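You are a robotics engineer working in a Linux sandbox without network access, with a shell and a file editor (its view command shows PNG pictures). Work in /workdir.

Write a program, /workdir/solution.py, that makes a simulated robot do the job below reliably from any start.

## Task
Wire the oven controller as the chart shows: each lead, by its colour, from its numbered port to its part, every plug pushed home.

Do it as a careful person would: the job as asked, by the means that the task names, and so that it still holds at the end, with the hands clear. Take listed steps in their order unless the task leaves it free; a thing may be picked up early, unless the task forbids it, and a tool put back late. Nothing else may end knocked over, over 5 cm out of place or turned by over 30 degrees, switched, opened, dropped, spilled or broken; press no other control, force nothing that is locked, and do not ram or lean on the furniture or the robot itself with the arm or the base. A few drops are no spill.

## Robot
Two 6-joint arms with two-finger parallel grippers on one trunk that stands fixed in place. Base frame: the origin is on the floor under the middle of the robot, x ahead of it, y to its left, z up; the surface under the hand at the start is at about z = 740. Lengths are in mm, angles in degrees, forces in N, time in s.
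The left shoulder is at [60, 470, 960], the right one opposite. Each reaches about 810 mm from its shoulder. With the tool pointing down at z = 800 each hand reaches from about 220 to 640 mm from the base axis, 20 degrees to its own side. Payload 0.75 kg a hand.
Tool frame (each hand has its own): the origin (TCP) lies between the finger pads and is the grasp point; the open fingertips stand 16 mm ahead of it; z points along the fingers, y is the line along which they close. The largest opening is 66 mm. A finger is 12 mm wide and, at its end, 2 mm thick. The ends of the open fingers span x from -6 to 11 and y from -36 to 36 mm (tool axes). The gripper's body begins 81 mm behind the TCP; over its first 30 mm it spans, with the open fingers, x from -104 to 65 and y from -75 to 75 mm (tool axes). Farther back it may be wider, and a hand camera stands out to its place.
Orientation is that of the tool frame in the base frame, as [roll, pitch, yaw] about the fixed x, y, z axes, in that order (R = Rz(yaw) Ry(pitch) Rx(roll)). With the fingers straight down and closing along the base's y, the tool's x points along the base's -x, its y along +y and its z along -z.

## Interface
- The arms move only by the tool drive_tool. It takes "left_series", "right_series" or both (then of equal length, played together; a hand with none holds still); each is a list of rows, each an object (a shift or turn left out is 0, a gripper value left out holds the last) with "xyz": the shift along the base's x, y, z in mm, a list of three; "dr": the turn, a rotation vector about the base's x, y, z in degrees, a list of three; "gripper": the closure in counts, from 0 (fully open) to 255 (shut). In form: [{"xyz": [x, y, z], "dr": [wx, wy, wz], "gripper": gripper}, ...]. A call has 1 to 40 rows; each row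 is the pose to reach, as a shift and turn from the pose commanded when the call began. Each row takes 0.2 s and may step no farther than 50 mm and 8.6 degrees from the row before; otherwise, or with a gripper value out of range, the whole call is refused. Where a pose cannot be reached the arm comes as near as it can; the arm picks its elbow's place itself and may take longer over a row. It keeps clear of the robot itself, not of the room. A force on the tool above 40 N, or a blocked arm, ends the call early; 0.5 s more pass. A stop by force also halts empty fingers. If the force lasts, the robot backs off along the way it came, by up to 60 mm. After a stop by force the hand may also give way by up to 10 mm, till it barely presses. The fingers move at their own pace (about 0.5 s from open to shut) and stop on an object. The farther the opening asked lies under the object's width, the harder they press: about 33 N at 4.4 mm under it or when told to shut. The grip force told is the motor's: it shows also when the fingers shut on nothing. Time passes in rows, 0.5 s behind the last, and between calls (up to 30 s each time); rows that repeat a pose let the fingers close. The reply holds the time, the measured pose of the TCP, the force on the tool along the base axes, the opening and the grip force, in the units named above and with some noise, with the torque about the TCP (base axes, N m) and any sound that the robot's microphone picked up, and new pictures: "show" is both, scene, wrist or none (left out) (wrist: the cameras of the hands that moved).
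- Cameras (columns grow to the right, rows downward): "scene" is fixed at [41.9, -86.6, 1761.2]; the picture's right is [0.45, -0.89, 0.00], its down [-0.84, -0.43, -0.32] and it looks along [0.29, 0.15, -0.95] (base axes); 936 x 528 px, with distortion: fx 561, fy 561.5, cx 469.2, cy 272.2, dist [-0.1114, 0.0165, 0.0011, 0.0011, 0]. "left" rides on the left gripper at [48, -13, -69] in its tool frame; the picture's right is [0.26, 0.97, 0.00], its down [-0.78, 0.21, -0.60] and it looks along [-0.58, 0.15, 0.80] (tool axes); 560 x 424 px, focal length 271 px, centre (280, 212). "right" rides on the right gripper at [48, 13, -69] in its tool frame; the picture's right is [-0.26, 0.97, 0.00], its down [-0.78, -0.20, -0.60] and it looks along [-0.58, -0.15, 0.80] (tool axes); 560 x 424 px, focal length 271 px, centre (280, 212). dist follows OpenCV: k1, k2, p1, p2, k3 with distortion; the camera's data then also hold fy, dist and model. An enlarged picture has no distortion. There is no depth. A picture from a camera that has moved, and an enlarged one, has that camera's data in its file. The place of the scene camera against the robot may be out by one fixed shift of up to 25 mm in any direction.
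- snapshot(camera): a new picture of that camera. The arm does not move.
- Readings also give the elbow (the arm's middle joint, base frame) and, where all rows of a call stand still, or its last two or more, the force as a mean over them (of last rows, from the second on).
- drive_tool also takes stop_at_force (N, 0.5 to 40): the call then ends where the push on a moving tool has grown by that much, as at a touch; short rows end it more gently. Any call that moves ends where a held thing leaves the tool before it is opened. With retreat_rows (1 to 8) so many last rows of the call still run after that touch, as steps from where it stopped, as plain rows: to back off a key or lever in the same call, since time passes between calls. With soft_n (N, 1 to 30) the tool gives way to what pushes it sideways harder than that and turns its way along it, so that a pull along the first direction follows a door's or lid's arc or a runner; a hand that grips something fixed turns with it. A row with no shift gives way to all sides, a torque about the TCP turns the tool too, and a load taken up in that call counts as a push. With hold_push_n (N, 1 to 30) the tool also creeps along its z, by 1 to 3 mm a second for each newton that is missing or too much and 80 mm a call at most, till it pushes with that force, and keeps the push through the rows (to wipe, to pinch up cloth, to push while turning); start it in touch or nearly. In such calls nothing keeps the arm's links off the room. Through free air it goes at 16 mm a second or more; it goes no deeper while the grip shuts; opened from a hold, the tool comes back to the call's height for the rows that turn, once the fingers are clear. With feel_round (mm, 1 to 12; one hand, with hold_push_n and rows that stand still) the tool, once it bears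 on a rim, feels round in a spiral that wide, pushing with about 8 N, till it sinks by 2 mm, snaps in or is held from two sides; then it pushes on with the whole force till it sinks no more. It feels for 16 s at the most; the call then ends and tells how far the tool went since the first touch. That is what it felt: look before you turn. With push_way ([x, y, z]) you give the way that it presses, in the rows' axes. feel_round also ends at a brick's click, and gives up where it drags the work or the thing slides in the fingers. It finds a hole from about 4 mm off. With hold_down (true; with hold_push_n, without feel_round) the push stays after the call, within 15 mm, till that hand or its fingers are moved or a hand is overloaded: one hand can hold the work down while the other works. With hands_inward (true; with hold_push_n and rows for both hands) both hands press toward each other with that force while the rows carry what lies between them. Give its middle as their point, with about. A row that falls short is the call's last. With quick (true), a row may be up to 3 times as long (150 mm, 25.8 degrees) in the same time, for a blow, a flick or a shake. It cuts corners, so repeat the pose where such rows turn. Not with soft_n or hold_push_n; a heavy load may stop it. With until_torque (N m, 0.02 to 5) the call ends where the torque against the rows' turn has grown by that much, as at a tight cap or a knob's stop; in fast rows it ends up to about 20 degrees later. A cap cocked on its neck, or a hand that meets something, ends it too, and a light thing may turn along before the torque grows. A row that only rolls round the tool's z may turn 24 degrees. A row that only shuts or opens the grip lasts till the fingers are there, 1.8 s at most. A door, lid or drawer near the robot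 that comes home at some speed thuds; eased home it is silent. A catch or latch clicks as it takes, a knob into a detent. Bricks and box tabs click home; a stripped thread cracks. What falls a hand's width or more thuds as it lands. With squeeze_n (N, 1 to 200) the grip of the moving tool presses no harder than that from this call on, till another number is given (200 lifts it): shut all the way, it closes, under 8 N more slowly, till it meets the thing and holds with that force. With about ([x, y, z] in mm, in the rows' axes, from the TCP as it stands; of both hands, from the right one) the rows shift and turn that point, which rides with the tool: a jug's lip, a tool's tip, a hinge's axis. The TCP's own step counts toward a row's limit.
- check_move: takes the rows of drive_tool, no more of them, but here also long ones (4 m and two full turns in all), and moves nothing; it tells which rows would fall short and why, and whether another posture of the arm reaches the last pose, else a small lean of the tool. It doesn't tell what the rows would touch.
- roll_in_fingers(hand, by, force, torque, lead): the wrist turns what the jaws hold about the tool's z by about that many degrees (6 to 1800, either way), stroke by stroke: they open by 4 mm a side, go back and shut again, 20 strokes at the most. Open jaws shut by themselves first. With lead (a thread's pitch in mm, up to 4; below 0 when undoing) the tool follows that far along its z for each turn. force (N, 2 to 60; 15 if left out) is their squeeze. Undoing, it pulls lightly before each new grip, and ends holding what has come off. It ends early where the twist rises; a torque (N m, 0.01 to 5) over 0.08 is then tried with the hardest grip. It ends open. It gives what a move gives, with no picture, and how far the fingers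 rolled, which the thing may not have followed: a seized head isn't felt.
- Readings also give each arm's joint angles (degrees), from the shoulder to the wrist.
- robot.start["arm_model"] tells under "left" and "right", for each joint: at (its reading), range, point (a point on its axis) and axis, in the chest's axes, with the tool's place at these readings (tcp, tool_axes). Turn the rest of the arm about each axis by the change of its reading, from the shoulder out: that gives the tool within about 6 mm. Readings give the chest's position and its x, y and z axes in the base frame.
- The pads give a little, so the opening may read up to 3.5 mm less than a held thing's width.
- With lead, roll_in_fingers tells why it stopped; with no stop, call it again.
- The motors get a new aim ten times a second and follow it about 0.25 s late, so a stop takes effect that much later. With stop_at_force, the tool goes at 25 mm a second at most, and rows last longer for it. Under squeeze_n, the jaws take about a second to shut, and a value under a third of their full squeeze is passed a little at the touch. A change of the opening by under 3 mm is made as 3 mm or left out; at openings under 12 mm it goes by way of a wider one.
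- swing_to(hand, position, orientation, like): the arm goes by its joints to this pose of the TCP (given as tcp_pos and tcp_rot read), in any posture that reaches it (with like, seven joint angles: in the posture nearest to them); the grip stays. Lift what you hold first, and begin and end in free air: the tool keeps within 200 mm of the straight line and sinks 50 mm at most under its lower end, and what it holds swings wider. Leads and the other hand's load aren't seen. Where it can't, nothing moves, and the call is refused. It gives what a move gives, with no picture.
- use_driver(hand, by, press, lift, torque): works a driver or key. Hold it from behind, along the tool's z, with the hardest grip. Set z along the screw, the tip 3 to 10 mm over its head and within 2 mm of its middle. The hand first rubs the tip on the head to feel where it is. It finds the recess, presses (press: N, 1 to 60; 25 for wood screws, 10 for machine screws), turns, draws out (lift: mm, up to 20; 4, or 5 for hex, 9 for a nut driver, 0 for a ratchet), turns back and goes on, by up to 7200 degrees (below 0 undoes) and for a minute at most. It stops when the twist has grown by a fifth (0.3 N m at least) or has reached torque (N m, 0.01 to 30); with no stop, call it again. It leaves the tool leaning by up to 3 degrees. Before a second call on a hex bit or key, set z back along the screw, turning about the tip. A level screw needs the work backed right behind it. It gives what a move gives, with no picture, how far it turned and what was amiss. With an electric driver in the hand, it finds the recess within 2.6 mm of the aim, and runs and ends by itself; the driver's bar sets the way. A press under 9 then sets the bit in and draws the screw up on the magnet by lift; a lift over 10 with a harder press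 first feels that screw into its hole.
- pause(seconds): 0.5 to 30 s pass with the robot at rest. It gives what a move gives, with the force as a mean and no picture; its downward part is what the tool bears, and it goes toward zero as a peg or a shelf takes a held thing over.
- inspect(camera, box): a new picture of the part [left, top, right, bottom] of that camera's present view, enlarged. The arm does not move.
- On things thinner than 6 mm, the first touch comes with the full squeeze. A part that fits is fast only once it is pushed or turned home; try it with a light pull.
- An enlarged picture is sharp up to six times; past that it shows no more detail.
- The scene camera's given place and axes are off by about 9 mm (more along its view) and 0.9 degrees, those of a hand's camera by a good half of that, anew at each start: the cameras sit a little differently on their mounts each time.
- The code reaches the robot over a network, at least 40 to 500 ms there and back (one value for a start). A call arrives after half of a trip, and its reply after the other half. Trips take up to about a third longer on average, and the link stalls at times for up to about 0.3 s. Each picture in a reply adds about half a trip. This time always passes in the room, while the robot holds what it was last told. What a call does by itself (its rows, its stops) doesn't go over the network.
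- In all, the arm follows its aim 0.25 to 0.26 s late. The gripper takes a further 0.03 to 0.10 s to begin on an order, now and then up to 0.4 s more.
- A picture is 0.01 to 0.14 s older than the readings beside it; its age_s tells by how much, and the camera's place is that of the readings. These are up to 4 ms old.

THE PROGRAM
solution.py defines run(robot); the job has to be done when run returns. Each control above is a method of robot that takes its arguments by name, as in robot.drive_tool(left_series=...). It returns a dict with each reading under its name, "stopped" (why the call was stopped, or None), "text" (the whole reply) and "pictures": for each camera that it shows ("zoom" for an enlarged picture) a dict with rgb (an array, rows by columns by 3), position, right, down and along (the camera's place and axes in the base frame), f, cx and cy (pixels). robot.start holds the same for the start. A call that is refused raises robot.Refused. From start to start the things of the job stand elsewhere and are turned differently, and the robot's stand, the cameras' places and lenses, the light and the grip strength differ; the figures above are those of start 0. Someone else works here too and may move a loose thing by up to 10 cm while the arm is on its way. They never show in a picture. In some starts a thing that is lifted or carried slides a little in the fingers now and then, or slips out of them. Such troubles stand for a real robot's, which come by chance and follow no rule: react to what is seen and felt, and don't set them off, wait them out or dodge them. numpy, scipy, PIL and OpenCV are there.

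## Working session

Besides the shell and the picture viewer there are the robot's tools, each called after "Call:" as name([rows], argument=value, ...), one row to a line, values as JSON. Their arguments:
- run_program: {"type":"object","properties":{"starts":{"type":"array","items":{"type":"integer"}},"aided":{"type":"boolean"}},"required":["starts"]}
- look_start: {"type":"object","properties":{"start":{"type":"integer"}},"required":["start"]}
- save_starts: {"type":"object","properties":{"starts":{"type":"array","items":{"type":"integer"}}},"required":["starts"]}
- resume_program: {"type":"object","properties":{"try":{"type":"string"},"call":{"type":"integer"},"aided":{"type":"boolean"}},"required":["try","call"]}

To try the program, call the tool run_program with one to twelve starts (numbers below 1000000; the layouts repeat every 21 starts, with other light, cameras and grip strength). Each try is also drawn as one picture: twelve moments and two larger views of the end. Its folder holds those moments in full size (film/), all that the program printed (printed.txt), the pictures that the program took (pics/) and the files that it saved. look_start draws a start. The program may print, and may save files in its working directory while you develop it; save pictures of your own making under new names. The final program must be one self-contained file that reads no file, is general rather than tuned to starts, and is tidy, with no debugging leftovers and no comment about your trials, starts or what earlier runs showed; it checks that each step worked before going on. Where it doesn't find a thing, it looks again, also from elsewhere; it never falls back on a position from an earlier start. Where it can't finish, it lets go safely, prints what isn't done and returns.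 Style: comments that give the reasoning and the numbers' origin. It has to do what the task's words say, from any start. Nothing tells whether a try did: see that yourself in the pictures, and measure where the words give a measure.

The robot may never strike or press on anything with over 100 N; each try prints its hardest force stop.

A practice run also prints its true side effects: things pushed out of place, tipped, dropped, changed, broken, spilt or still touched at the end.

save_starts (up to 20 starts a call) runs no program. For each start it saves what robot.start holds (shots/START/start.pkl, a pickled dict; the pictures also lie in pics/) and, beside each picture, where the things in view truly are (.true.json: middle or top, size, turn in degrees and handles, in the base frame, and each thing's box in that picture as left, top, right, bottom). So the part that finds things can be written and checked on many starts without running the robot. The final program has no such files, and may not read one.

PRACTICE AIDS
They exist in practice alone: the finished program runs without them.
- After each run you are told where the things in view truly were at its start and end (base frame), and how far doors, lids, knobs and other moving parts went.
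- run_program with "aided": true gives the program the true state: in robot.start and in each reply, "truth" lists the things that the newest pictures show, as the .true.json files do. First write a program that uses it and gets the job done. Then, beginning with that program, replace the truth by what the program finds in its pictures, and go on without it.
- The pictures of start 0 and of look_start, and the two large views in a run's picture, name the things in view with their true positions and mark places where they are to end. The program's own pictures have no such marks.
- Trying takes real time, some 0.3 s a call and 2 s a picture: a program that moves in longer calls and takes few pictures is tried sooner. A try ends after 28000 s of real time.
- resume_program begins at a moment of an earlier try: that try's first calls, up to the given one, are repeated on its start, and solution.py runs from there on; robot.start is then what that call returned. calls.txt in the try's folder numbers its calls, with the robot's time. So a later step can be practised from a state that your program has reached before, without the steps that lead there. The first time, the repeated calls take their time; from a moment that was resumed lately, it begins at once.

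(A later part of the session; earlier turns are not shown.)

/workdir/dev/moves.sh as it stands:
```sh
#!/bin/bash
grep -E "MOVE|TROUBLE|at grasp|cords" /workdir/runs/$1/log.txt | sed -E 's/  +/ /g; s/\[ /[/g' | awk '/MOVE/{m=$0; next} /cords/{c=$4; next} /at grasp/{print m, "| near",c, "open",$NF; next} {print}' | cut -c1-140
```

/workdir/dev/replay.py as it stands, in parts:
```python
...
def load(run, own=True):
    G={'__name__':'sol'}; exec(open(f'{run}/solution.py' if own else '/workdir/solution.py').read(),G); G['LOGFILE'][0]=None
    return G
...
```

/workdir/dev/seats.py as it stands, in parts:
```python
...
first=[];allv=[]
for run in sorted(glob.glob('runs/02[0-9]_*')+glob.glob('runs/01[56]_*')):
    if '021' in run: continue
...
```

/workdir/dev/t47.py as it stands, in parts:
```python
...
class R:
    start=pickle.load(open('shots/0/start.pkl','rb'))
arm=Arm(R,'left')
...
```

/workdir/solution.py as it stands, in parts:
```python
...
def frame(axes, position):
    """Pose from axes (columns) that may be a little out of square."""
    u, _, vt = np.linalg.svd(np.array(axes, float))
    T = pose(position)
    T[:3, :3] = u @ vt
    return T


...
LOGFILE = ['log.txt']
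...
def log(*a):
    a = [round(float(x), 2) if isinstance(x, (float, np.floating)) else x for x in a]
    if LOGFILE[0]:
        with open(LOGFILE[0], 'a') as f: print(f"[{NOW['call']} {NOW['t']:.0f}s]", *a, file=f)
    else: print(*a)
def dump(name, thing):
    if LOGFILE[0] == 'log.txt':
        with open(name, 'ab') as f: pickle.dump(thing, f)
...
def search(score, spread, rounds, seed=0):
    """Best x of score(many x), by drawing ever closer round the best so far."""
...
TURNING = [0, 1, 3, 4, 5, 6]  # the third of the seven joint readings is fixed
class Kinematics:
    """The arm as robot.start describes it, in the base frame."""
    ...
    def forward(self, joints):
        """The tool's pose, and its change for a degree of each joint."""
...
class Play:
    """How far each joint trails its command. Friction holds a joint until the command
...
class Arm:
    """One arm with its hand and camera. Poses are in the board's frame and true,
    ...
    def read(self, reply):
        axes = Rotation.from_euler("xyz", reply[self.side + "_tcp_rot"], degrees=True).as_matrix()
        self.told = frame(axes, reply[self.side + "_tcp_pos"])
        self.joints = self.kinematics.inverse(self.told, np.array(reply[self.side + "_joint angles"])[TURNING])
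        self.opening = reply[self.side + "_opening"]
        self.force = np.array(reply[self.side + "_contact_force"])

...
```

```bash
cd /workdir; show(){ awk -v a=$2 -v b=$3 '{n=substr($1,2)+0; if(n>=a&&n<=b)print}' runs/$1/log.txt | grep -vE "blob|barrel|plugs" | sed -E 's/  +/ /g; s/\[ /[/g' | cut -c1-210; }; show 027_start81 356 376; echo; show 027_start42 545 560; echo;  dev/moves.sh 027_start47 | grep -B2 -A2 TROUB
```

```text
[356 498s] send left 2 [-140.63 40.95 262.73] q [51. 15. 84. -12. 63. 43.] lag [0.19 -0.26 0.89 -0.38 -0.14 0.63] F [0.9 -3.4 6.7] 12.6 
[356 498s] miss [-0.11 -0.14 0.12 1.75 0.42 1.86]
[357 499s] send left 2 [-136.01 49.55 244.83] q [50. 15. 87. -14. 61. 49.] lag [0.11 -0.6 1.28 -0.63 -0.56 0.82] F [2.1 -2.2 5.6] 12.6 
[357 499s] miss [0.19 0.35 -0.05 0.06 -1.13 -0.39]
[358 500s] send left 2 [-130.44 61.28 227.78] q [50. 15. 91. -17. 58. 54.] lag [0.08 -0.3 0.42 -0.32 0.29 0.73] F [2.6 -3.8 6.2] 12.6 
[358 500s] miss [0.03 -0.08 -0.35 -0.68 0.46 -1.78]
[359 501s] send left 2 [-124.28 72.58 213.21] q [49. 16. 93. -20. 56. 60.] lag [0.08 -0. -0.05 -0.14 0.44 0.36] F [2.3 -3.3 5.2] 12.6 
[359 501s] miss [-0.03 -0.14 0.03 -0.83 1.61 -0.7 ]
[360 502s] send left 2 [-117.45 81.97 199.07] q [48. 17. 95. -22. 54. 66.] lag [0.1 0.21 -0.16 -0.14 0.51 0.51] F [0.1 -2. 5.6] 12.6 
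[360 502s] miss [-0.11 -0.19 -0.12 -0.3 0.87 0.81]
[361 503s] send left 2 [-111.04 92.52 182.09] q [47. 19. 96. -24. 53. 71.] lag [0.2 0.13 -0.14 -0.37 0.31 0.67] F [1.3 -2.4 6. ] 12.6 
[361 503s] miss [0.07 0.2 0.07 -0.2 1.27 -0.51]
[362 504s] send left 2 [-103.54 103.21 168.89] q [46. 20. 97. -27. 52. 78.] lag [0.28 0.41 -0.31 0.17 0.4 0.3 ] F [2.5 -3.7 5.8] 12.6 
[362 504s] miss [0.02 -0.36 0.12 0.99 1.82 1.93]
[363 506s] send left 2 [-97.88 112.17 153.56] q [46. 22. 98. -29. 51. 83.] lag [0.25 0.45 -0.06 -0.06 -0.04 0.49] F [2.4 -4.2 5. ] 12.6 
[363 506s] miss [0.11 -0.08 0.15 0.34 0.64 2.25]
[364 507s] send left 2 [-91.46 121.33 136.08] q [45. 24. 98. -32. 50. 89.] lag [0.2 0.35 -0.12 0.12 0.26 0.59] F [3. -2.7 4.9] 12.6 
[364 507s] miss [0.09 -0.12 -0.29 0.45 -0.34 0.43]
[365 508s] send left 2 [-86.19 130.31 119.51] q [44. 26. 99. -34. 49. 95.] lag [-0.05 0.27 -0.28 0.44 0.48 -0.01] F [2.3 -3.3 4.7] 12.6 
[365 508s] miss [-0.04 -0.27 -0.22 -0.58 -1.51 -0.49]
[366 509s] send left 2 [-85.11 130.58 102.38] q [44. 28. 99. -35. 48. 97.] lag [-0.03 0.09 0.34 -0.25 -0.15 0.55] F [2.8 -3.8 5.3] 12.6 
[366 509s] miss [-0.01 0.15 0.22 0.5 -1.23 0.9 ]
[367 510s] send left 2 [-86.37 131.77 83.45] q [44. 30. 100. -36. 45. 99.] lag [0.03 0.23 0.01 -0.16 0.03 0.44] F [2.3 -3.6 4.9] 12.6 
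[367 510s] miss [-0.04 0.13 0.07 -0.76 -0.05 0.49]
[368 511s] send left 2 [-85.93 132.92 64.67] q [44. 32. 100. -39. 43. 102.] lag [0.05 0.23 -0.2 0.37 0.05 -0.19] F [1.8 -2.3 5.2] 12.6 
[368 511s] miss [0.07 -0.17 0.23 -0.32 1.1 0.22]
[369 512s] send left 2 [-85.48 131.98 47.31] q [44. 35. 100. -40. 41. 105.] lag [0.07 0.35 -1.05 0.47 0.1 -0.1 ] F [-6.8 5.6 4.9] 12.6 
[369 512s] miss [-0.02 -0.23 -0.02 0.14 0.16 1.38]
[370 514s] send left 3 [-85.03 132.94 24.92] q [44. 38. 100. -43. 39. 107.] lag [0.19 0.4 -1.21 0.53 0.25 0.05] F [-7.8 6.8 4.5] 12.6 
[370 514s] miss [-0.02 -0.1 -0.1 0.58 1.12 0.99]
[371 515s] send left 1 [-84.23 132.35 25.13] q [44. 38. 100. -43. 39. 108.] lag [0.2 0.31 -0.96 0.44 0.15 -0.17] F [-8.7 8.6 4.1] 22.3 
[372 516s] send left 3 [-90.75 128.65 67.64] q [45. 32. 101. -38. 44. 103.] lag [0.33 -1.75 -0.68 0.42 0.59 -0.29] F [7.9 -6.6 -8.3] 22.3 
[372 516s] miss [-0.34 -0.1 0.44 2.67 0.35 0.21]
[373 520s] send left 14 [-99.91 147.76 117.6 ] q [32. 28. 90. 5. 62. 2.] lag [0.1 0.13 -0.85 -0.38 0.23 0.4 ] F [-10.8 6.8 -0.1] 65.5 
[373 520s] miss [-0.33 0.61 0.23 -0.76 -0.01 -2.4 ]
[374 520s] picture left 271
[374 520s] locate left [-0.07 0.04 0.09 0.05 -0.11 -0.2 ] 175 0.89 True 1
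[374 520s] TROUBLE the left hand was held back
[375 522s] send left 5 [-230.09 148.7 198.95] q [43. 3. 109. 4. 67. 3.] lag [0.43 -1.35 0.03 -0.59 0.24 0.54] F [10.4 -9.1 -1.3] 65.5 
[375 522s] miss [-0.07 0.24 0.25 -0.47 0.46 -1.05]
[376 522s] picture left 271
[376 522s] locate left [0.07 0.07 0. -0.09 0.05 -0.14] 413 0.9 True 1
[376 522s] order ('white', 'red', 'yellow', 'green') {} []
[376 522s] MOVE white [-179.04 89.42 32. ] left (25, 0) [-212. -132. 0.] 11.5 None 

[545 743s] send right 2 [-28.91 -42.48 54.53] q [52. 46. 76. -27. 36. 79.] lag [-1.96 -0.29 -0.69 -0.48 0. -0.72] F [-10.5 3.8 7.4] 12.3 
[545 743s] miss [0.13 0.01 0.16 -2.67 0.06 -1.41]
[545 743s] PUSH 10.04 [20.45 -0.12 -1.44] 0 None [-10.5 3.8 7.4]
[546 744s] send right 2 [-28.55 -42.18 54.69] q [52. 46. 76. -27. 36. 79.] lag [-2.47 -0.37 -0.77 -0.88 -0.02 -0.85] F [-9.1 7.4 7.8] 12.3 
[546 744s] miss [0.33 0.06 0.01 -2.64 0.39 -1.25]
[546 744s] PUSH 13.25 [20.8 0.2 -1.28] 0 None [-9.1 7.4 7.8]
[547 745s] send right 2 [-28.29 -42.28 54.55] q [52. 46. 76. -27. 36. 78.] lag [-2.95 -0.43 -0.93 -1.31 -0.03 -0.42] F [-15.9 5.2 6.8] 12.3 
[547 745s] miss [0.23 0.09 0.31 -2.72 0.31 -1.39]
[547 745s] PUSH 16.44 [21.04 0.11 -1.42] 0 None [-15.9 5.2 6.8]
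[548 746s] send right 2 [-25.47 -43.19 55.03] q [52. 46. 76. -27. 35. 78.] lag [-3.22 -0.52 -1.03 -1.45 0.19 0.07] F [-20.4 -0.3 1.7] 12.3 
[548 746s] miss [0.18 -0.19 0.67 -0.14 -0.59 -0.9 ]
[548 746s] PUSH 19.75 [23.92 -0.6 -0.9 ] 0 None [-20.4 -0.3 1.7]
[549 748s] send right 2 [-22.74 -43.54 55.3 ] q [51. 46. 76. -26. 34. 78.] lag [-3.26 -0.49 -1.04 -1.45 0.07 0.01] F [-17.2 2.8 2.3] 12.3 
[549 748s] miss [0.17 -0.17 0.57 -0.29 -0.73 -0.6 ]
[549 748s] PUSH 19.89 [26.65 -0.75 -0.6 ] 0 None [-17.2 2.8 2.3]
[550 748s] send right 2 [-20.56 -43.5 55.4 ] q [51. 46. 76. -26. 34. 77.] lag [-3.41 -0.54 -0.91 -1.44 -0.26 -0.07] F [-19.6 1.4 1.9] 12.3 
[550 748s] miss [0.03 -0.14 0.46 -0.84 -0.51 -0.46]
[550 748s] PUSH 20.21 [28.82 -0.56 -0.48] 0 None [-19.6 1.4 1.9]
[551 750s] send right 2 [-17.25 -43.35 55.23] q [51. 46. 75. -26. 33. 78.] lag [-3.55 -0.69 -1.06 -0.99 -0.09 -0.57] F [-18.4 3.2 3.2] 12.3 heard: snap
[551 750s] miss [0.16 -0.43 0.37 0.3 -0.2 -0.61]
[551 750s] PUSH 21.21 [32.22 -0.17 -0.6 ] 0 snap [-18.4 3.2 3.2]
[552 751s] send right 2 [-17.1 -43.18 55.06] q [51. 46. 75. -26. 33. 78.] lag [-4.43 -0.73 -1.47 -1.09 -1.01 -1.04] F [-36.8 -14.9 4.5] 12.3 
[552 751s] miss [-0.28 -0.2 0.06 -2.95 0.2 -0.73]
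[553 752s] send right 3 [-22.7 -42.15 55.44] q [51. 46. 75. -26. 34. 79.] lag [-0.74 -1.11 0.03 0.21 -1.55 -0.75] F [10. -15.5 -0.6] 12.3 
[553 752s] miss [-0.8 0.27 -0.42 -5.6 1.02 0.39]
[554 753s] send right 1 [-32.24 -36. 54.47] q [52. 46. 75. -26. 35. 79.] lag [-1.82 -1.13 0.11 -0.35 -2.19 -0.66] F [6.8 -10.2 2.6] 23.8 
[555 755s] send right 3 [-81.24 -12.23 87.42] q [58. 41. 77. -22. 39. 77.] lag [-4.58 -3.04 0.01 -1.15 -1.01 -1.17] F [8.3 13.5 -6.7] 22.3 
[555 755s] miss [-0.19 1.66 2.66 -39.11 27.19 -9.1 ]
[556 758s] send right 13 [-136.48 -60.76 97.34] q [54. 36. 78. 5. 59. 3.] lag [-5.4 -1.59 1.92 0.03 -2.84 -3.6 ] F [2.6 1.8 5.6] 66.0 
[556 758s] miss [-1.66 1.84 1.82 -40.75 27.3 -7.66]
[556 758s] TROUBLE the right hand was held back
[556 758s] order ('white', 'green', 'red') {} []
[556 758s] MOVE white [-125.96 236.73 -28.23] left (0, 0) [-232. -12. -25.] 15.94 None 
[557 762s] send right 16 [-254.02 -561.72 213.36] q [-28. -26. 136. 8. 72. -3.] lag [-1.23 7.32 -7.29 -0.75 -2.95 1.1 ] F [-7.2 4.6 -6. ] 66.0 
[557 762s] miss [3.23 1.25 1.96 -39.02 28.28 -6.64]
[557 762s] TROUBLE the right hand was held back
[557 762s] order ('white', 'green', 'red') {} []
[557 762s] MOVE white [-125.96 236.73 -28.23] left (0, 0) [-232. -12. -25.] 15.94 None 
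[558 764s] send right 3 [-217.15 -588.97 216.59] q [-28. -18. 129. 6. 69. -1.] lag [-0.73 7.24 -7.85 -1.2 -2.64 1.93] F [-9.1 4.8 -3.2] 66.0 
[558 764s] miss [0.67 0.17 -0.06 -2.15 1.03 -3.41]
[559 767s] send left 12 [-244.95 25.01 198.1 ] q [67. 25. 79. -3. 77. 0.] lag [-0.19 -0.73 0.23 -0.11 -0.75 -0.34] F [-6.2 16.5 -3.8] 66.0 
[559 767s] miss [0.67 0.15 0.4 3.13 0.39 -1.9 ]
[560 767s] picture left 271
[560 767s] locate left [-0.06 -0.02 0.03 0.19 -0.04 -0.06] 337 0.94 True 1
[560 767s] MOVE white [-125.96 236.73 -28.23] left (0, 0) [-232. -12. -25.] 15.94 None 

[336 448s] MOVE blue [-159.79 -75.66 -92.36] right (20, 0) GAS 2.3 None  | near False open 12.6
[381 508s] MOVE white [-58.04 116.68 -15.77] left (25, 0) [-112. -108. 0.] 2.53 None HOIST -228.0 | near False open 12.2
[447 584s] TROUBLE the left hand was held back
[451 589s] MOVE white [-75.02 117.38 5.15] left (8, 0) [-192. 60. 25.] 10.24 None  | near False open 12.6
[469 618s] MOVE white [-193.82 -35.83 -50.48] right (15, 180) [-112. -252. 0.] 7.55 None  | near True open 12.2
```

```bash
cd /workdir; cat > dev/texts.py <<'EOF'
import sys,pickle,glob
run,a,b=sys.argv[1],int(sys.argv[2]),int(sys.argv[3])
for part in range(a//200,b//200+1):
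    with open(f'runs/{run}/tape{part:02d}.pkl','rb') as f:
        n=part*200
        while True:
            try: name,kw,r=pickle.load(f)
            except EOFError: break
            if a<=n<=b:
                rows=kw.get('left_series') or kw.get('right_series')
                side='left' if 'left_series' in kw else 'right'
                print(n,name,rows and [round(v,1) for v in rows[-1]['xyz']],'| stopped',r.get('stopped'),'|',r.get(side+'_tcp_pos'),' / '.join(l for l in r.get('text','').split('\n') if not any(k in l for k in ('_tcp','_elbow','_joint','_torque','chest','_opening','_grasp','_contact','time_s','truth')))[:500])
            n+=1
EOF
python3 dev/texts.py 027_start42 550 558; show(){ awk -v a=$2 -v b=$3 '{n=substr($1,2)+0; if(n>=a&&n<=b)print}' runs/$1/log.txt | grep -vE "blob|barrel|plugs" | sed -E 's/  +/ /g; s/\[ /[/g' | cut -c1-210; }; show 027_start81 338 346 | grep -v miss;  python3 dev/texts.py 027_start81 340 346
```

```text
550 drive_tool [3.3, -0.7, 0.4] | stopped None | [476.3, -32.9, 795.2] right joints allow a turn about the tool's z of: [90.0, -250.0]
551 drive_tool [4.4, -0.6, 1.9] | stopped None | [479.8, -32.9, 795.1] right joints allow a turn about the tool's z of: [90.0, -250.0] / heard: snap
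552 drive_tool [9.3, -2.4, 4.2] | stopped None | [480.0, -32.7, 795.0] right joints allow a turn about the tool's z of: [100.0, -250.0]
553 drive_tool [-39.7, 27.3, -5.4] | stopped None | [474.1, -31.5, 795.2] right joints allow a turn about the tool's z of: [90.0, -250.0]
554 drive_tool [0.0, 0.0, 0.0] | stopped None | [464.5, -25.1, 794.3] left_mean force: [-3.79, -1.05, -2.66] / right_mean force: [7.52, -11.82, 2.36] / right joints allow a turn about the tool's z of: [90.0, -250.0]
555 drive_tool [-24.4, 6.6, 52.4] | stopped None | [415.0, -0.1, 827.5] right joints allow a turn about the tool's z of: [90.0, -250.0]
556 drive_tool [-60.5, -47.6, -13.9] | stopped None | [357.0, -42.1, 841.2] right joints allow a turn about the tool's z of: [170.0, -170.0]
557 drive_tool [-111.9, -497.9, 114.3] | stopped None | [246.3, -538.6, 954.6] right joints allow a turn about the tool's z of: [170.0, -170.0]
558 drive_tool [37.8, -29.7, 0.7] | stopped None | [282.3, -567.1, 956.9] right joints allow a turn about the tool's z of: [170.0, -170.0]
[338 472s] send left 2 [-130.49 141.72 400.01] q [35. -12. 98. 4. 50. 3.] lag [0.02 -1.61 -0.32 -0.17 -0.76 -0.06] F [0.9 1.3 -7.3] 12.6 
[339 474s] send left 2 [-130.14 140.49 417.51] q [35. -13. 97. 4. 49. 3.] lag [-0.04 -1.77 -0.17 -0.32 -0.87 0.01] F [-0.1 0. -6.9] 12.6 
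[340 475s] send left 2 [-130.56 141.59 434.74] q [34. -14. 97. 5. 47. 2.] lag [0.25 -1.49 -0.79 -1.06 -0.38 0.8 ] F [-0.3 -1.1 -6.4] 12.6 
[341 476s] send left 2 [-130.06 139.74 455.12] q [34. -15. 96. 5. 46. 2.] lag [0.44 -1.71 -0.34 -1.3 -0.65 0.97] F [1. 0. -6.1] 12.6 
[342 477s] send left 2 [-129.69 140.63 477.91] q [34. -16. 94. 5. 44. 2.] lag [0.32 -1.61 0.06 -1.23 -0.61 0.91] F [3.9 -3.8 -1.1] 12.6 
[343 478s] send left 2 [-130.57 140.58 490.65] q [35. -17. 94. 4. 42. 2.] lag [0.23 -1.52 -0.63 -0.82 -0.44 0.86] F [1.7 1.7 -7.3] 12.6 
[344 479s] send left 2 [-130.56 141.33 510.2 ] q [34. -18. 93. 4. 41. 2.] lag [-0. -1.28 -1.02 -0.62 -0.05 0.55] F [-0.2 -0.1 -7.9] 12.6 
[345 480s] send left 2 [-129.1 142.19 528.13] q [34. -18. 92. 6. 40. 1.] lag [0.52 -1.45 -0.85 -1.74 -0.55 1.41] F [-1.1 -0.8 -6.5] 12.6 
[346 481s] send left 2 [-128.76 140.53 546.3 ] q [34. -18. 91. 6. 37. 1.] lag [0.9 -1.45 -1.35 -2.45 0.21 2.25] F [1.2 0.6 -7. ] 12.6 
340 drive_tool [-0.4, 1.1, 18.7] | stopped None | [412.7, 215.1, 1177.3] left joints allow a turn about the tool's z of: [170.0, -170.0]
341 drive_tool [-1.4, -1.2, 19.4] | stopped None | [413.2, 213.6, 1197.7] left joints allow a turn about the tool's z of: [170.0, -170.0]
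342 drive_tool [0.2, 2.2, 18.8] | stopped None | [413.6, 214.9, 1220.5] left joints allow a turn about the tool's z of: [170.0, -170.0]
343 drive_tool [-1.1, 0.1, 17.2] | stopped None | [412.8, 215.2, 1233.2] left joints allow a turn about the tool's z of: [170.0, -170.0]
344 drive_tool [0.7, 2.2, 19.8] | stopped None | [412.9, 216.4, 1252.8] left joints allow a turn about the tool's z of: [170.0, -170.0]
345 drive_tool [-0.2, 0.6, 19.3] | stopped None | [414.4, 217.6, 1270.9] left joints allow a turn about the tool's z of: [170.0, -170.0]
346 drive_tool [-2.1, -1.3, 19.8] | stopped None | [414.9, 216.5, 1289.1] left joints allow a turn about the tool's z of: [170.0, -170.0]
```

```bash
cd /workdir; cat > dev/desync.py <<'EOF'
import sys,pickle,glob,re
exec(open('solution.py').read()); LOGFILE[0]=None
allv=[]
for run in sorted(sum((glob.glob(f'runs/{p}*') for p in sys.argv[1:]),[])):
    lag={}
    for l in open(run+'/log.txt'):
        m=re.match(r'\[(\d+) .*send (\w+) .* lag \[([^\]]*)\]',l)
        if m: lag[int(m[1])]=(m[2],np.array(m[3].split(),float))
    n=-1; out=[]; stops=[]
    for part in sorted(glob.glob(run+'/tape*.pkl')):
        with open(part,'rb') as f:
            while True:
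                try: name,kw,r=pickle.load(f)
                except EOFError: break
                n+=1
                if n==0:
                    chest=frame(np.transpose(r['chest axes']),r['chest position']); K={s:Kinematics(r['arm_model'][s],chest) for s in ('left','right')}
                if n in lag:
                    s,lg=lag[n]; q=np.array(r[s+'_joint angles'])[TURNING]; sl=K[s].forward(q)[1]
                    levers=np.vstack([sl[:3],np.degrees(sl[3:])/1000])
                    est=-levers.T@np.r_[r[s+'_torque'],r[s+'_contact_force']]/Arm.STIFFNESS+Play.SAG*(sl[5,1]-sl[5,2])
                    d=sl[3:]@(lg-est); e=np.linalg.norm(d); allv.append(e)
                    if r['stopped']: stops.append(n)
                    elif e>17: out.append(f'{n}:{e:.0f}(F{np.linalg.norm(r[s+"_contact_force"]):.0f})')
    print(run,'stops',stops,*out[:30])
print(np.percentile(allv,[10,50,90,99,99.9]))
EOF
python3 dev/desync.py 027; awk '{n=substr($1,2)+0; if(n>=346&&n<=349)print}' runs/027_start81/log.txt | sed -E 's/  +/ /g; s/\[ /[/g' | cut -c1-200; python3 dev/texts.py 027_start81 347 349
```

```text
runs/027_start42 stops [640, 657, 1088] 95:18(F16) 166:18(F16) 167:19(F16) 193:18(F12) 207:18(F18) 227:17(F16) 287:18(F17) 294:23(F21) 299:22(F20) 300:18(F15) 301:19(F18) 302:20(F18) 303:19(F17) 304:20(F16) 327:20(F13) 360:22(F20) 365:20(F17) 374:19(F16) 376:18(F16) 377:18(F16) 379:19(F17) 380:19(F17) 381:17(F16) 382:18(F18) 402:17(F17) 408:17(F14) 415:18(F13) 458:18(F16) 481:19(F19) 483:32(F26)
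runs/027_start47 stops [] 107:18(F13) 114:17(F17) 115:17(F16) 116:18(F16) 117:20(F16) 118:20(F15) 119:19(F16) 120:18(F14) 139:18(F9) 187:21(F18) 189:19(F14) 196:22(F21) 197:21(F20) 198:17(F19) 204:21(F18) 205:19(F18) 210:22(F20) 211:24(F20) 212:23(F19) 213:24(F19) 214:23(F17) 216:22(F18) 217:23(F17) 218:23(F18) 231:18(F14) 275:17(F16) 276:20(F17) 277:21(F17) 285:22(F20) 294:18(F16)
runs/027_start58 stops [] 7:17(F16) 33:19(F18) 34:17(F17) 36:17(F16) 38:17(F15) 39:18(F14) 61:17(F12) 77:18(F18) 140:19(F20) 153:18(F14) 156:17(F16) 160:18(F17) 161:17(F16) 162:17(F15) 165:17(F15) 205:21(F21) 210:20(F19) 215:18(F14) 216:20(F19) 217:18(F18) 219:17(F19) 221:18(F20) 235:25(F20) 236:26(F21) 237:26(F19) 238:25(F19) 239:25(F19) 240:25(F18) 241:26(F18) 242:27(F18)
runs/027_start81 stops [450, 602] 73:18(F18) 97:21(F19) 99:22(F20) 104:21(F17) 111:19(F17) 112:22(F22) 113:19(F16) 114:20(F17) 115:22(F19) 116:21(F19) 117:17(F14) 118:21(F18) 119:22(F18) 120:22(F18) 121:21(F18) 122:22(F17) 123:23(F17) 124:23(F17) 125:22(F14) 126:21(F15) 136:19(F12) 151:20(F20) 156:18(F21) 160:22(F21) 162:18(F17) 163:21(F20) 168:20(F21) 169:27(F24) 173:29(F25) 174:30(F23)
[ 3.79  9.84 22.93 50.56 72.49]
[346 481s] send left 2 [-128.76 140.53 546.3 ] q [34. -18. 91. 6. 37. 1.] lag [0.9 -1.45 -1.35 -2.45 0.21 2.25] F [1.2 0.6 -7. ] 12.6 
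[346 481s] miss [0.04 0.07 -0.33 1.24 -0.33 -3.7 ]
[347 488s] send left 26 [-199.13 -50.74 401.74] q [56. 35. 23. 5. 106. 5.] lag [0.54 -1.77 1.71 -0.51 -0.49 -0.03] F [-2.8 5. -4.2] 12.6 
[347 488s] miss [-14.24 -7.66 1.97 -109.13 177.26 -158.26]
[348 489s] send left 2 [-192.03 -42.45 389.82] q [55. 27. 39. 3. 95. 8.] lag [0.24 -2.75 0.82 -0.8 -0.02 0.43] F [15.3 -22.8 14.7] 12.6 
[348 489s] miss [-0.99 -0.33 0.35 0.79 -1.85 3.74]
[349 490s] send left 2 [-184.85 -28.8 369.72] q [55. 23. 50. 2. 89. 11.] lag [0.5 -2.2 -0.18 -0.71 0.41 0.68] F [13.9 -20.4 12.3] 12.6 
[349 490s] miss [-0.16 -0.03 0.26 1.66 1.66 -0.72]
347 drive_tool [-69.1, -196.2, -157.4] | stopped None | [342.4, 22.0, 1145.3] left joints allow a turn about the tool's z of: [180.0, -170.0]
348 drive_tool [7.4, 13.6, 0.4] | stopped None | [349.2, 29.8, 1133.1] left joints allow a turn about the tool's z of: [180.0, -160.0]
349 drive_tool [6.2, 9.9, -20.3] | stopped None | [356.3, 43.1, 1112.5] left joints allow a turn about the tool's z of: [180.0, -160.0]
```

```bash
cd /workdir; cat > dev/desync.py <<'EOF'
import sys,pickle,glob,re
exec(open('solution.py').read()); LOGFILE[0]=None
rows=[]
for run in sorted(sum((glob.glob(f'runs/{p}*') for p in sys.argv[1:]),[])):
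    lag={}
    for l in open(run+'/log.txt'):
        m=re.match(r'\[(\d+) .*send (\w+) .* lag \[([^\]]*)\]',l)
        if m: lag[int(m[1])]=(m[2],np.array(m[3].split(),float))
    n=-1
    for part in sorted(glob.glob(run+'/tape*.pkl')):
        with open(part,'rb') as f:
            while True:
                try: name,kw,r=pickle.load(f)
                except EOFError: break
                n+=1
                if n==0:
                    chest=frame(np.transpose(r['chest axes']),r['chest position']); K={s:Kinematics(r['arm_model'][s],chest) for s in ('left','right')}
                if n in lag:
                    s,lg=lag[n]; q=np.array(r[s+'_joint angles'])[TURNING]; sl=K[s].forward(q)[1]
                    levers=np.vstack([sl[:3],np.degrees(sl[3:])/1000])
                    tau=-levers.T@np.r_[r[s+'_torque'],r[s+'_contact_force']]
                    rows.append(dict(run=run,n=n,s=s,lag=lg,tau=tau,sl=sl,F=np.array(r[s+'_contact_force']),stopped=r['stopped'],q=q))
pickle.dump(rows,open('tmp/desync.pkl','wb'))
EOF
python3 dev/desync.py 027; cat > tmp/ds2.py <<'EOF'
import pickle,numpy as np
np.set_printoptions(suppress=True,precision=2,linewidth=200)
R=[r for r in pickle.load(open('tmp/desync.pkl','rb')) if not r['stopped']]
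for run in sorted({r['run'] for r in R}):
  for s in ('left','right'):
    Q=[r for r in R if r['run']==run and r['s']==s]
    L=np.array([r['lag'] for r in Q]);T=np.array([r['tau'] for r in Q]);G=np.array([[r['sl'][5,1]-r['sl'][5,2],r['sl'][5,2],1] for r in Q])
    o=[]
    for j in range(6):
        A=np.c_[T[:,j],G]; w=np.ones(len(A))
        for _ in range(10):
            c=np.linalg.lstsq(A*w[:,None],L[:,j]*w,rcond=None)[0]; e=L[:,j]-A@c; w=1/np.sqrt(np.maximum(abs(e),0.1))
        o.append(f'K{1/c[0]:.1f} e{np.median(abs(e)):.2f}')
    print(run,s,*o,sep=' | ')
EOF
python3 tmp/ds2.py
```

```text
runs/027_start42 | left | K3.5 e0.23 | K5.7 e0.48 | K9.3 e0.24 | K1.0 e0.31 | K-189.1 e0.30 | K-63.4 e0.33
runs/027_start42 | right | K3.7 e2.12 | K5.0 e0.65 | K9.3 e0.68 | K4.6 e0.49 | K73.9 e0.39 | K0.2 e0.95
runs/027_start47 | left | K3.0 e0.19 | K5.8 e0.52 | K9.8 e0.20 | K1.8 e0.29 | K45.7 e0.33 | K1.3 e0.27
runs/027_start47 | right | K3.1 e0.16 | K3.1 e0.59 | K7.9 e0.27 | K1.2 e0.30 | K-51.6 e0.31 | K1.9 e0.31
runs/027_start58 | left | K3.1 e0.20 | K5.9 e0.53 | K7.8 e0.19 | K3.3 e0.49 | K-32.4 e0.27 | K0.7 e0.46
runs/027_start58 | right | K3.2 e0.12 | K9.4 e0.51 | K8.2 e0.16 | K3.1 e0.19 | K-22.3 e0.23 | K0.9 e0.23
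runs/027_start81 | left | K3.4 e0.18 | K4.7 e0.68 | K11.8 e0.33 | K1.9 e0.33 | K42.1 e0.32 | K0.7 e0.31
runs/027_start81 | right | K3.3 e0.15 | K5.1 e0.57 | K9.3 e0.30 | K1.7 e0.28 | K-100.9 e0.32 | K0.5 e0.33
```

```bash
cd /workdir; cat > tmp/ds3.py <<'EOF'
import sys,pickle,glob,re
exec(open('solution.py').read()); LOGFILE[0]=None
r=pickle.load(open('shots/0/start.pkl','rb'))
chest=frame(np.transpose(r['chest axes']),r['chest position']); K={s:Kinematics(r['arm_model'][s],chest) for s in ('left','right')}
out=[]
for run in sorted(glob.glob('runs/02[02457]_*')+glob.glob('runs/01[56]_*')):
    S=[]
    for l in open(run+'/log.txt'):
        m=re.match(r'\[(\d+) .*send (\w+) .* q \[([^\]]*)\] lag \[([^\]]*)\] F \[([^\]]*)\] (\S+) ?(.*)',l)
        if m: S.append(dict(n=int(m[1]),s=m[2],q=np.array(m[3].split(),float),lag=np.array(m[4].split(),float),F=np.array(m[5].split(),float),rest=m[7].replace('heard: snap','').strip(),miss=0))
        m=re.search(r'miss \[([^\]]*)\]',l)
        if m and S: S[-1]['miss']=np.linalg.norm(np.array(m[1].split(),float)[3:])
    for i,a in enumerate(S[:-5]):
        if a['rest'] or np.linalg.norm(a['F'])<30: continue
        nxt=S[i+1:i+5]
        if nxt[0]['rest']: continue
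        d=np.linalg.norm(K[a['s']].forward(a['q'])[1][3:]@a['lag'])
        out.append((np.linalg.norm(a['F']),d,run[5:],a['n'],max(b['miss'] for b in nxt),np.linalg.norm(nxt[0]['F'])))
print(len(out))
for o in sorted(out,reverse=True):
    if o[0]>38.5 or o[4]>15 or o[1]>52: print('F%.1f lag%.0f %s %d nextmiss %.0f nextF %.0f'%o)
EOF
python3 tmp/ds3.py | head -70
```

```text
299
F40.2 lag54 015_start31 568 nextmiss 2 nextF 32
F40.1 lag47 027_start58 706 nextmiss 5 nextF 37
F40.0 lag52 027_start42 552 nextmiss 50 nextF 18
F39.8 lag39 024_start91 874 nextmiss 1 nextF 5
F39.7 lag66 025_start81 1176 nextmiss 6 nextF 25
F39.4 lag44 022_start59 292 nextmiss 4 nextF 24
F39.3 lag43 016_start35 830 nextmiss 4 nextF 15
F39.2 lag45 027_start47 725 nextmiss 2 nextF 36
F38.7 lag51 020_start45 406 nextmiss 4 nextF 27
F38.7 lag56 024_start80 523 nextmiss 3 nextF 4
F38.3 lag65 015_start31 249 nextmiss 3 nextF 34
F37.7 lag59 022_start70 475 nextmiss 4 nextF 34
F36.9 lag52 024_start75 1207 nextmiss 2 nextF 4
F36.6 lag25 022_start61 703 nextmiss 19 nextF 11
F36.6 lag54 027_start58 707 nextmiss 5 nextF 24
F36.6 lag52 025_start81 1219 nextmiss 24 nextF 27
F36.5 lag66 015_start26 550 nextmiss 7 nextF 32
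F36.4 lag56 022_start61 988 nextmiss 48 nextF 14
F36.4 lag60 015_start26 549 nextmiss 4 nextF 37
F36.1 lag60 025_start81 906 nextmiss 6 nextF 24
F35.9 lag52 027_start47 726 nextmiss 2 nextF 19
F35.8 lag60 016_start32 486 nextmiss 5 nextF 24
F35.7 lag55 027_start58 710 nextmiss 2 nextF 13
F35.7 lag68 015_start24 298 nextmiss 6 nextF 33
F35.6 lag54 022_start70 496 nextmiss 3 nextF 4
F35.6 lag56 025_start81 905 nextmiss 6 nextF 36
F35.5 lag56 022_start61 1007 nextmiss 50 nextF 9
F35.4 lag59 015_start29 434 nextmiss 4 nextF 26
F35.4 lag53 025_start81 1285 nextmiss 4 nextF 36
F35.0 lag43 025_start81 78 nextmiss 27 nextF 24
F34.8 lag64 022_start61 1026 nextmiss 30 nextF 7
F34.6 lag17 020_start44 583 nextmiss 16 nextF 9
F34.6 lag58 025_start81 1066 nextmiss 10 nextF 34
F34.5 lag53 025_start81 904 nextmiss 3 nextF 36
F34.5 lag53 020_start45 409 nextmiss 8 nextF 9
F33.9 lag65 022_start70 476 nextmiss 6 nextF 41
F33.7 lag52 016_start38 1044 nextmiss 3 nextF 19
F33.7 lag53 015_start21 800 nextmiss 3 nextF 32
F33.3 lag60 027_start42 996 nextmiss 4 nextF 10
F33.2 lag61 027_start42 993 nextmiss 5 nextF 29
F33.0 lag54 020_start47 441 nextmiss 8 nextF 16
F32.9 lag45 025_start81 77 nextmiss 27 nextF 35
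F32.7 lag53 015_start29 359 nextmiss 4 nextF 36
F32.4 lag63 025_start81 1193 nextmiss 10 nextF 39
F32.3 lag59 025_start81 966 nextmiss 25 nextF 23
F32.3 lag54 016_start32 485 nextmiss 5 nextF 36
F32.2 lag52 025_start81 1489 nextmiss 7 nextF 22
F32.2 lag59 015_start21 801 nextmiss 2 nextF 26
F32.2 lag59 025_start81 1304 nextmiss 7 nextF 30
F32.2 lag54 020_start48 621 nextmiss 3 nextF 31
F32.1 lag59 020_start50 476 nextmiss 3 nextF 23
F32.1 lag57 025_start81 1345 nextmiss 6 nextF 22
F32.0 lag58 015_start31 569 nextmiss 2 nextF 23
F31.9 lag54 025_start81 1025 nextmiss 3 nextF 26
F31.9 lag62 015_start24 277 nextmiss 7 nextF 36
F31.9 lag59 025_start81 1030 nextmiss 6 nextF 34
F31.8 lag63 024_start81 536 nextmiss 10 nextF 34
F31.8 lag63 025_start81 1448 nextmiss 8 nextF 36
F31.5 lag59 020_start44 998 nextmiss 4 nextF 6
F31.5 lag57 025_start81 1429 nextmiss 4 nextF 12
F31.3 lag54 025_start81 1464 nextmiss 11 nextF 32
F31.2 lag55 025_start81 1155 nextmiss 2 nextF 28
F31.1 lag23 025_start81 2012 nextmiss 16 nextF 22
F31.1 lag52 024_start86 880 nextmiss 3 nextF 6
F31.0 lag62 024_start81 519 nextmiss 7 nextF 23
F31.0 lag61 020_start48 622 nextmiss 3 nextF 28
F31.0 lag67 022_start61 1108 nextmiss 18 nextF 10
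F30.7 lag54 016_start25 461 nextmiss 4 nextF 31
F30.6 lag61 027_start81 447 nextmiss 8 nextF 29
```

```bash
cd /workdir; cat > tmp/ds4.py <<'EOF'
import pickle,numpy as np
np.set_printoptions(suppress=True,precision=2,linewidth=200)
R=[r for r in pickle.load(open('tmp/desync.pkl','rb')) if not r['stopped'] and not('42' in r['run'] and r['n']>552 and r['s']=='right')]
o=[]
for r in R:
    sl=r['sl']; lead=sl[3:]@(r['lag']-np.array([0,0.31,0,0,0,0])*(sl[5,1]-sl[5,2])); d=np.linalg.norm(lead)
    o.append((d,-r['F']@lead/d,-r['F'][0]))
o=np.array(o)
for a,b in ((15,20),(20,25),(25,30),(30,40),(40,50),(50,70)):
    k=(o[:,0]>a)&(o[:,0]<=b); print(a,b,k.sum(),np.percentile(o[k,1],[0,1,5,50,100]))
EOF
python3 tmp/ds4.py
```

```text
15 20 458 [-9.02 -6.75 -2.61  6.8  22.44]
20 25 193 [ 0.41  2.02  4.25  6.98 21.96]
25 30 54 [ 4.87  4.87  5.15 12.9  21.7 ]
30 40 42 [ 8.18  9.01 11.33 16.78 22.68]
40 50 17 [16.19 16.2  16.23 19.68 23.99]
50 70 10 [18.14 18.21 18.48 21.73 24.7 ]
```

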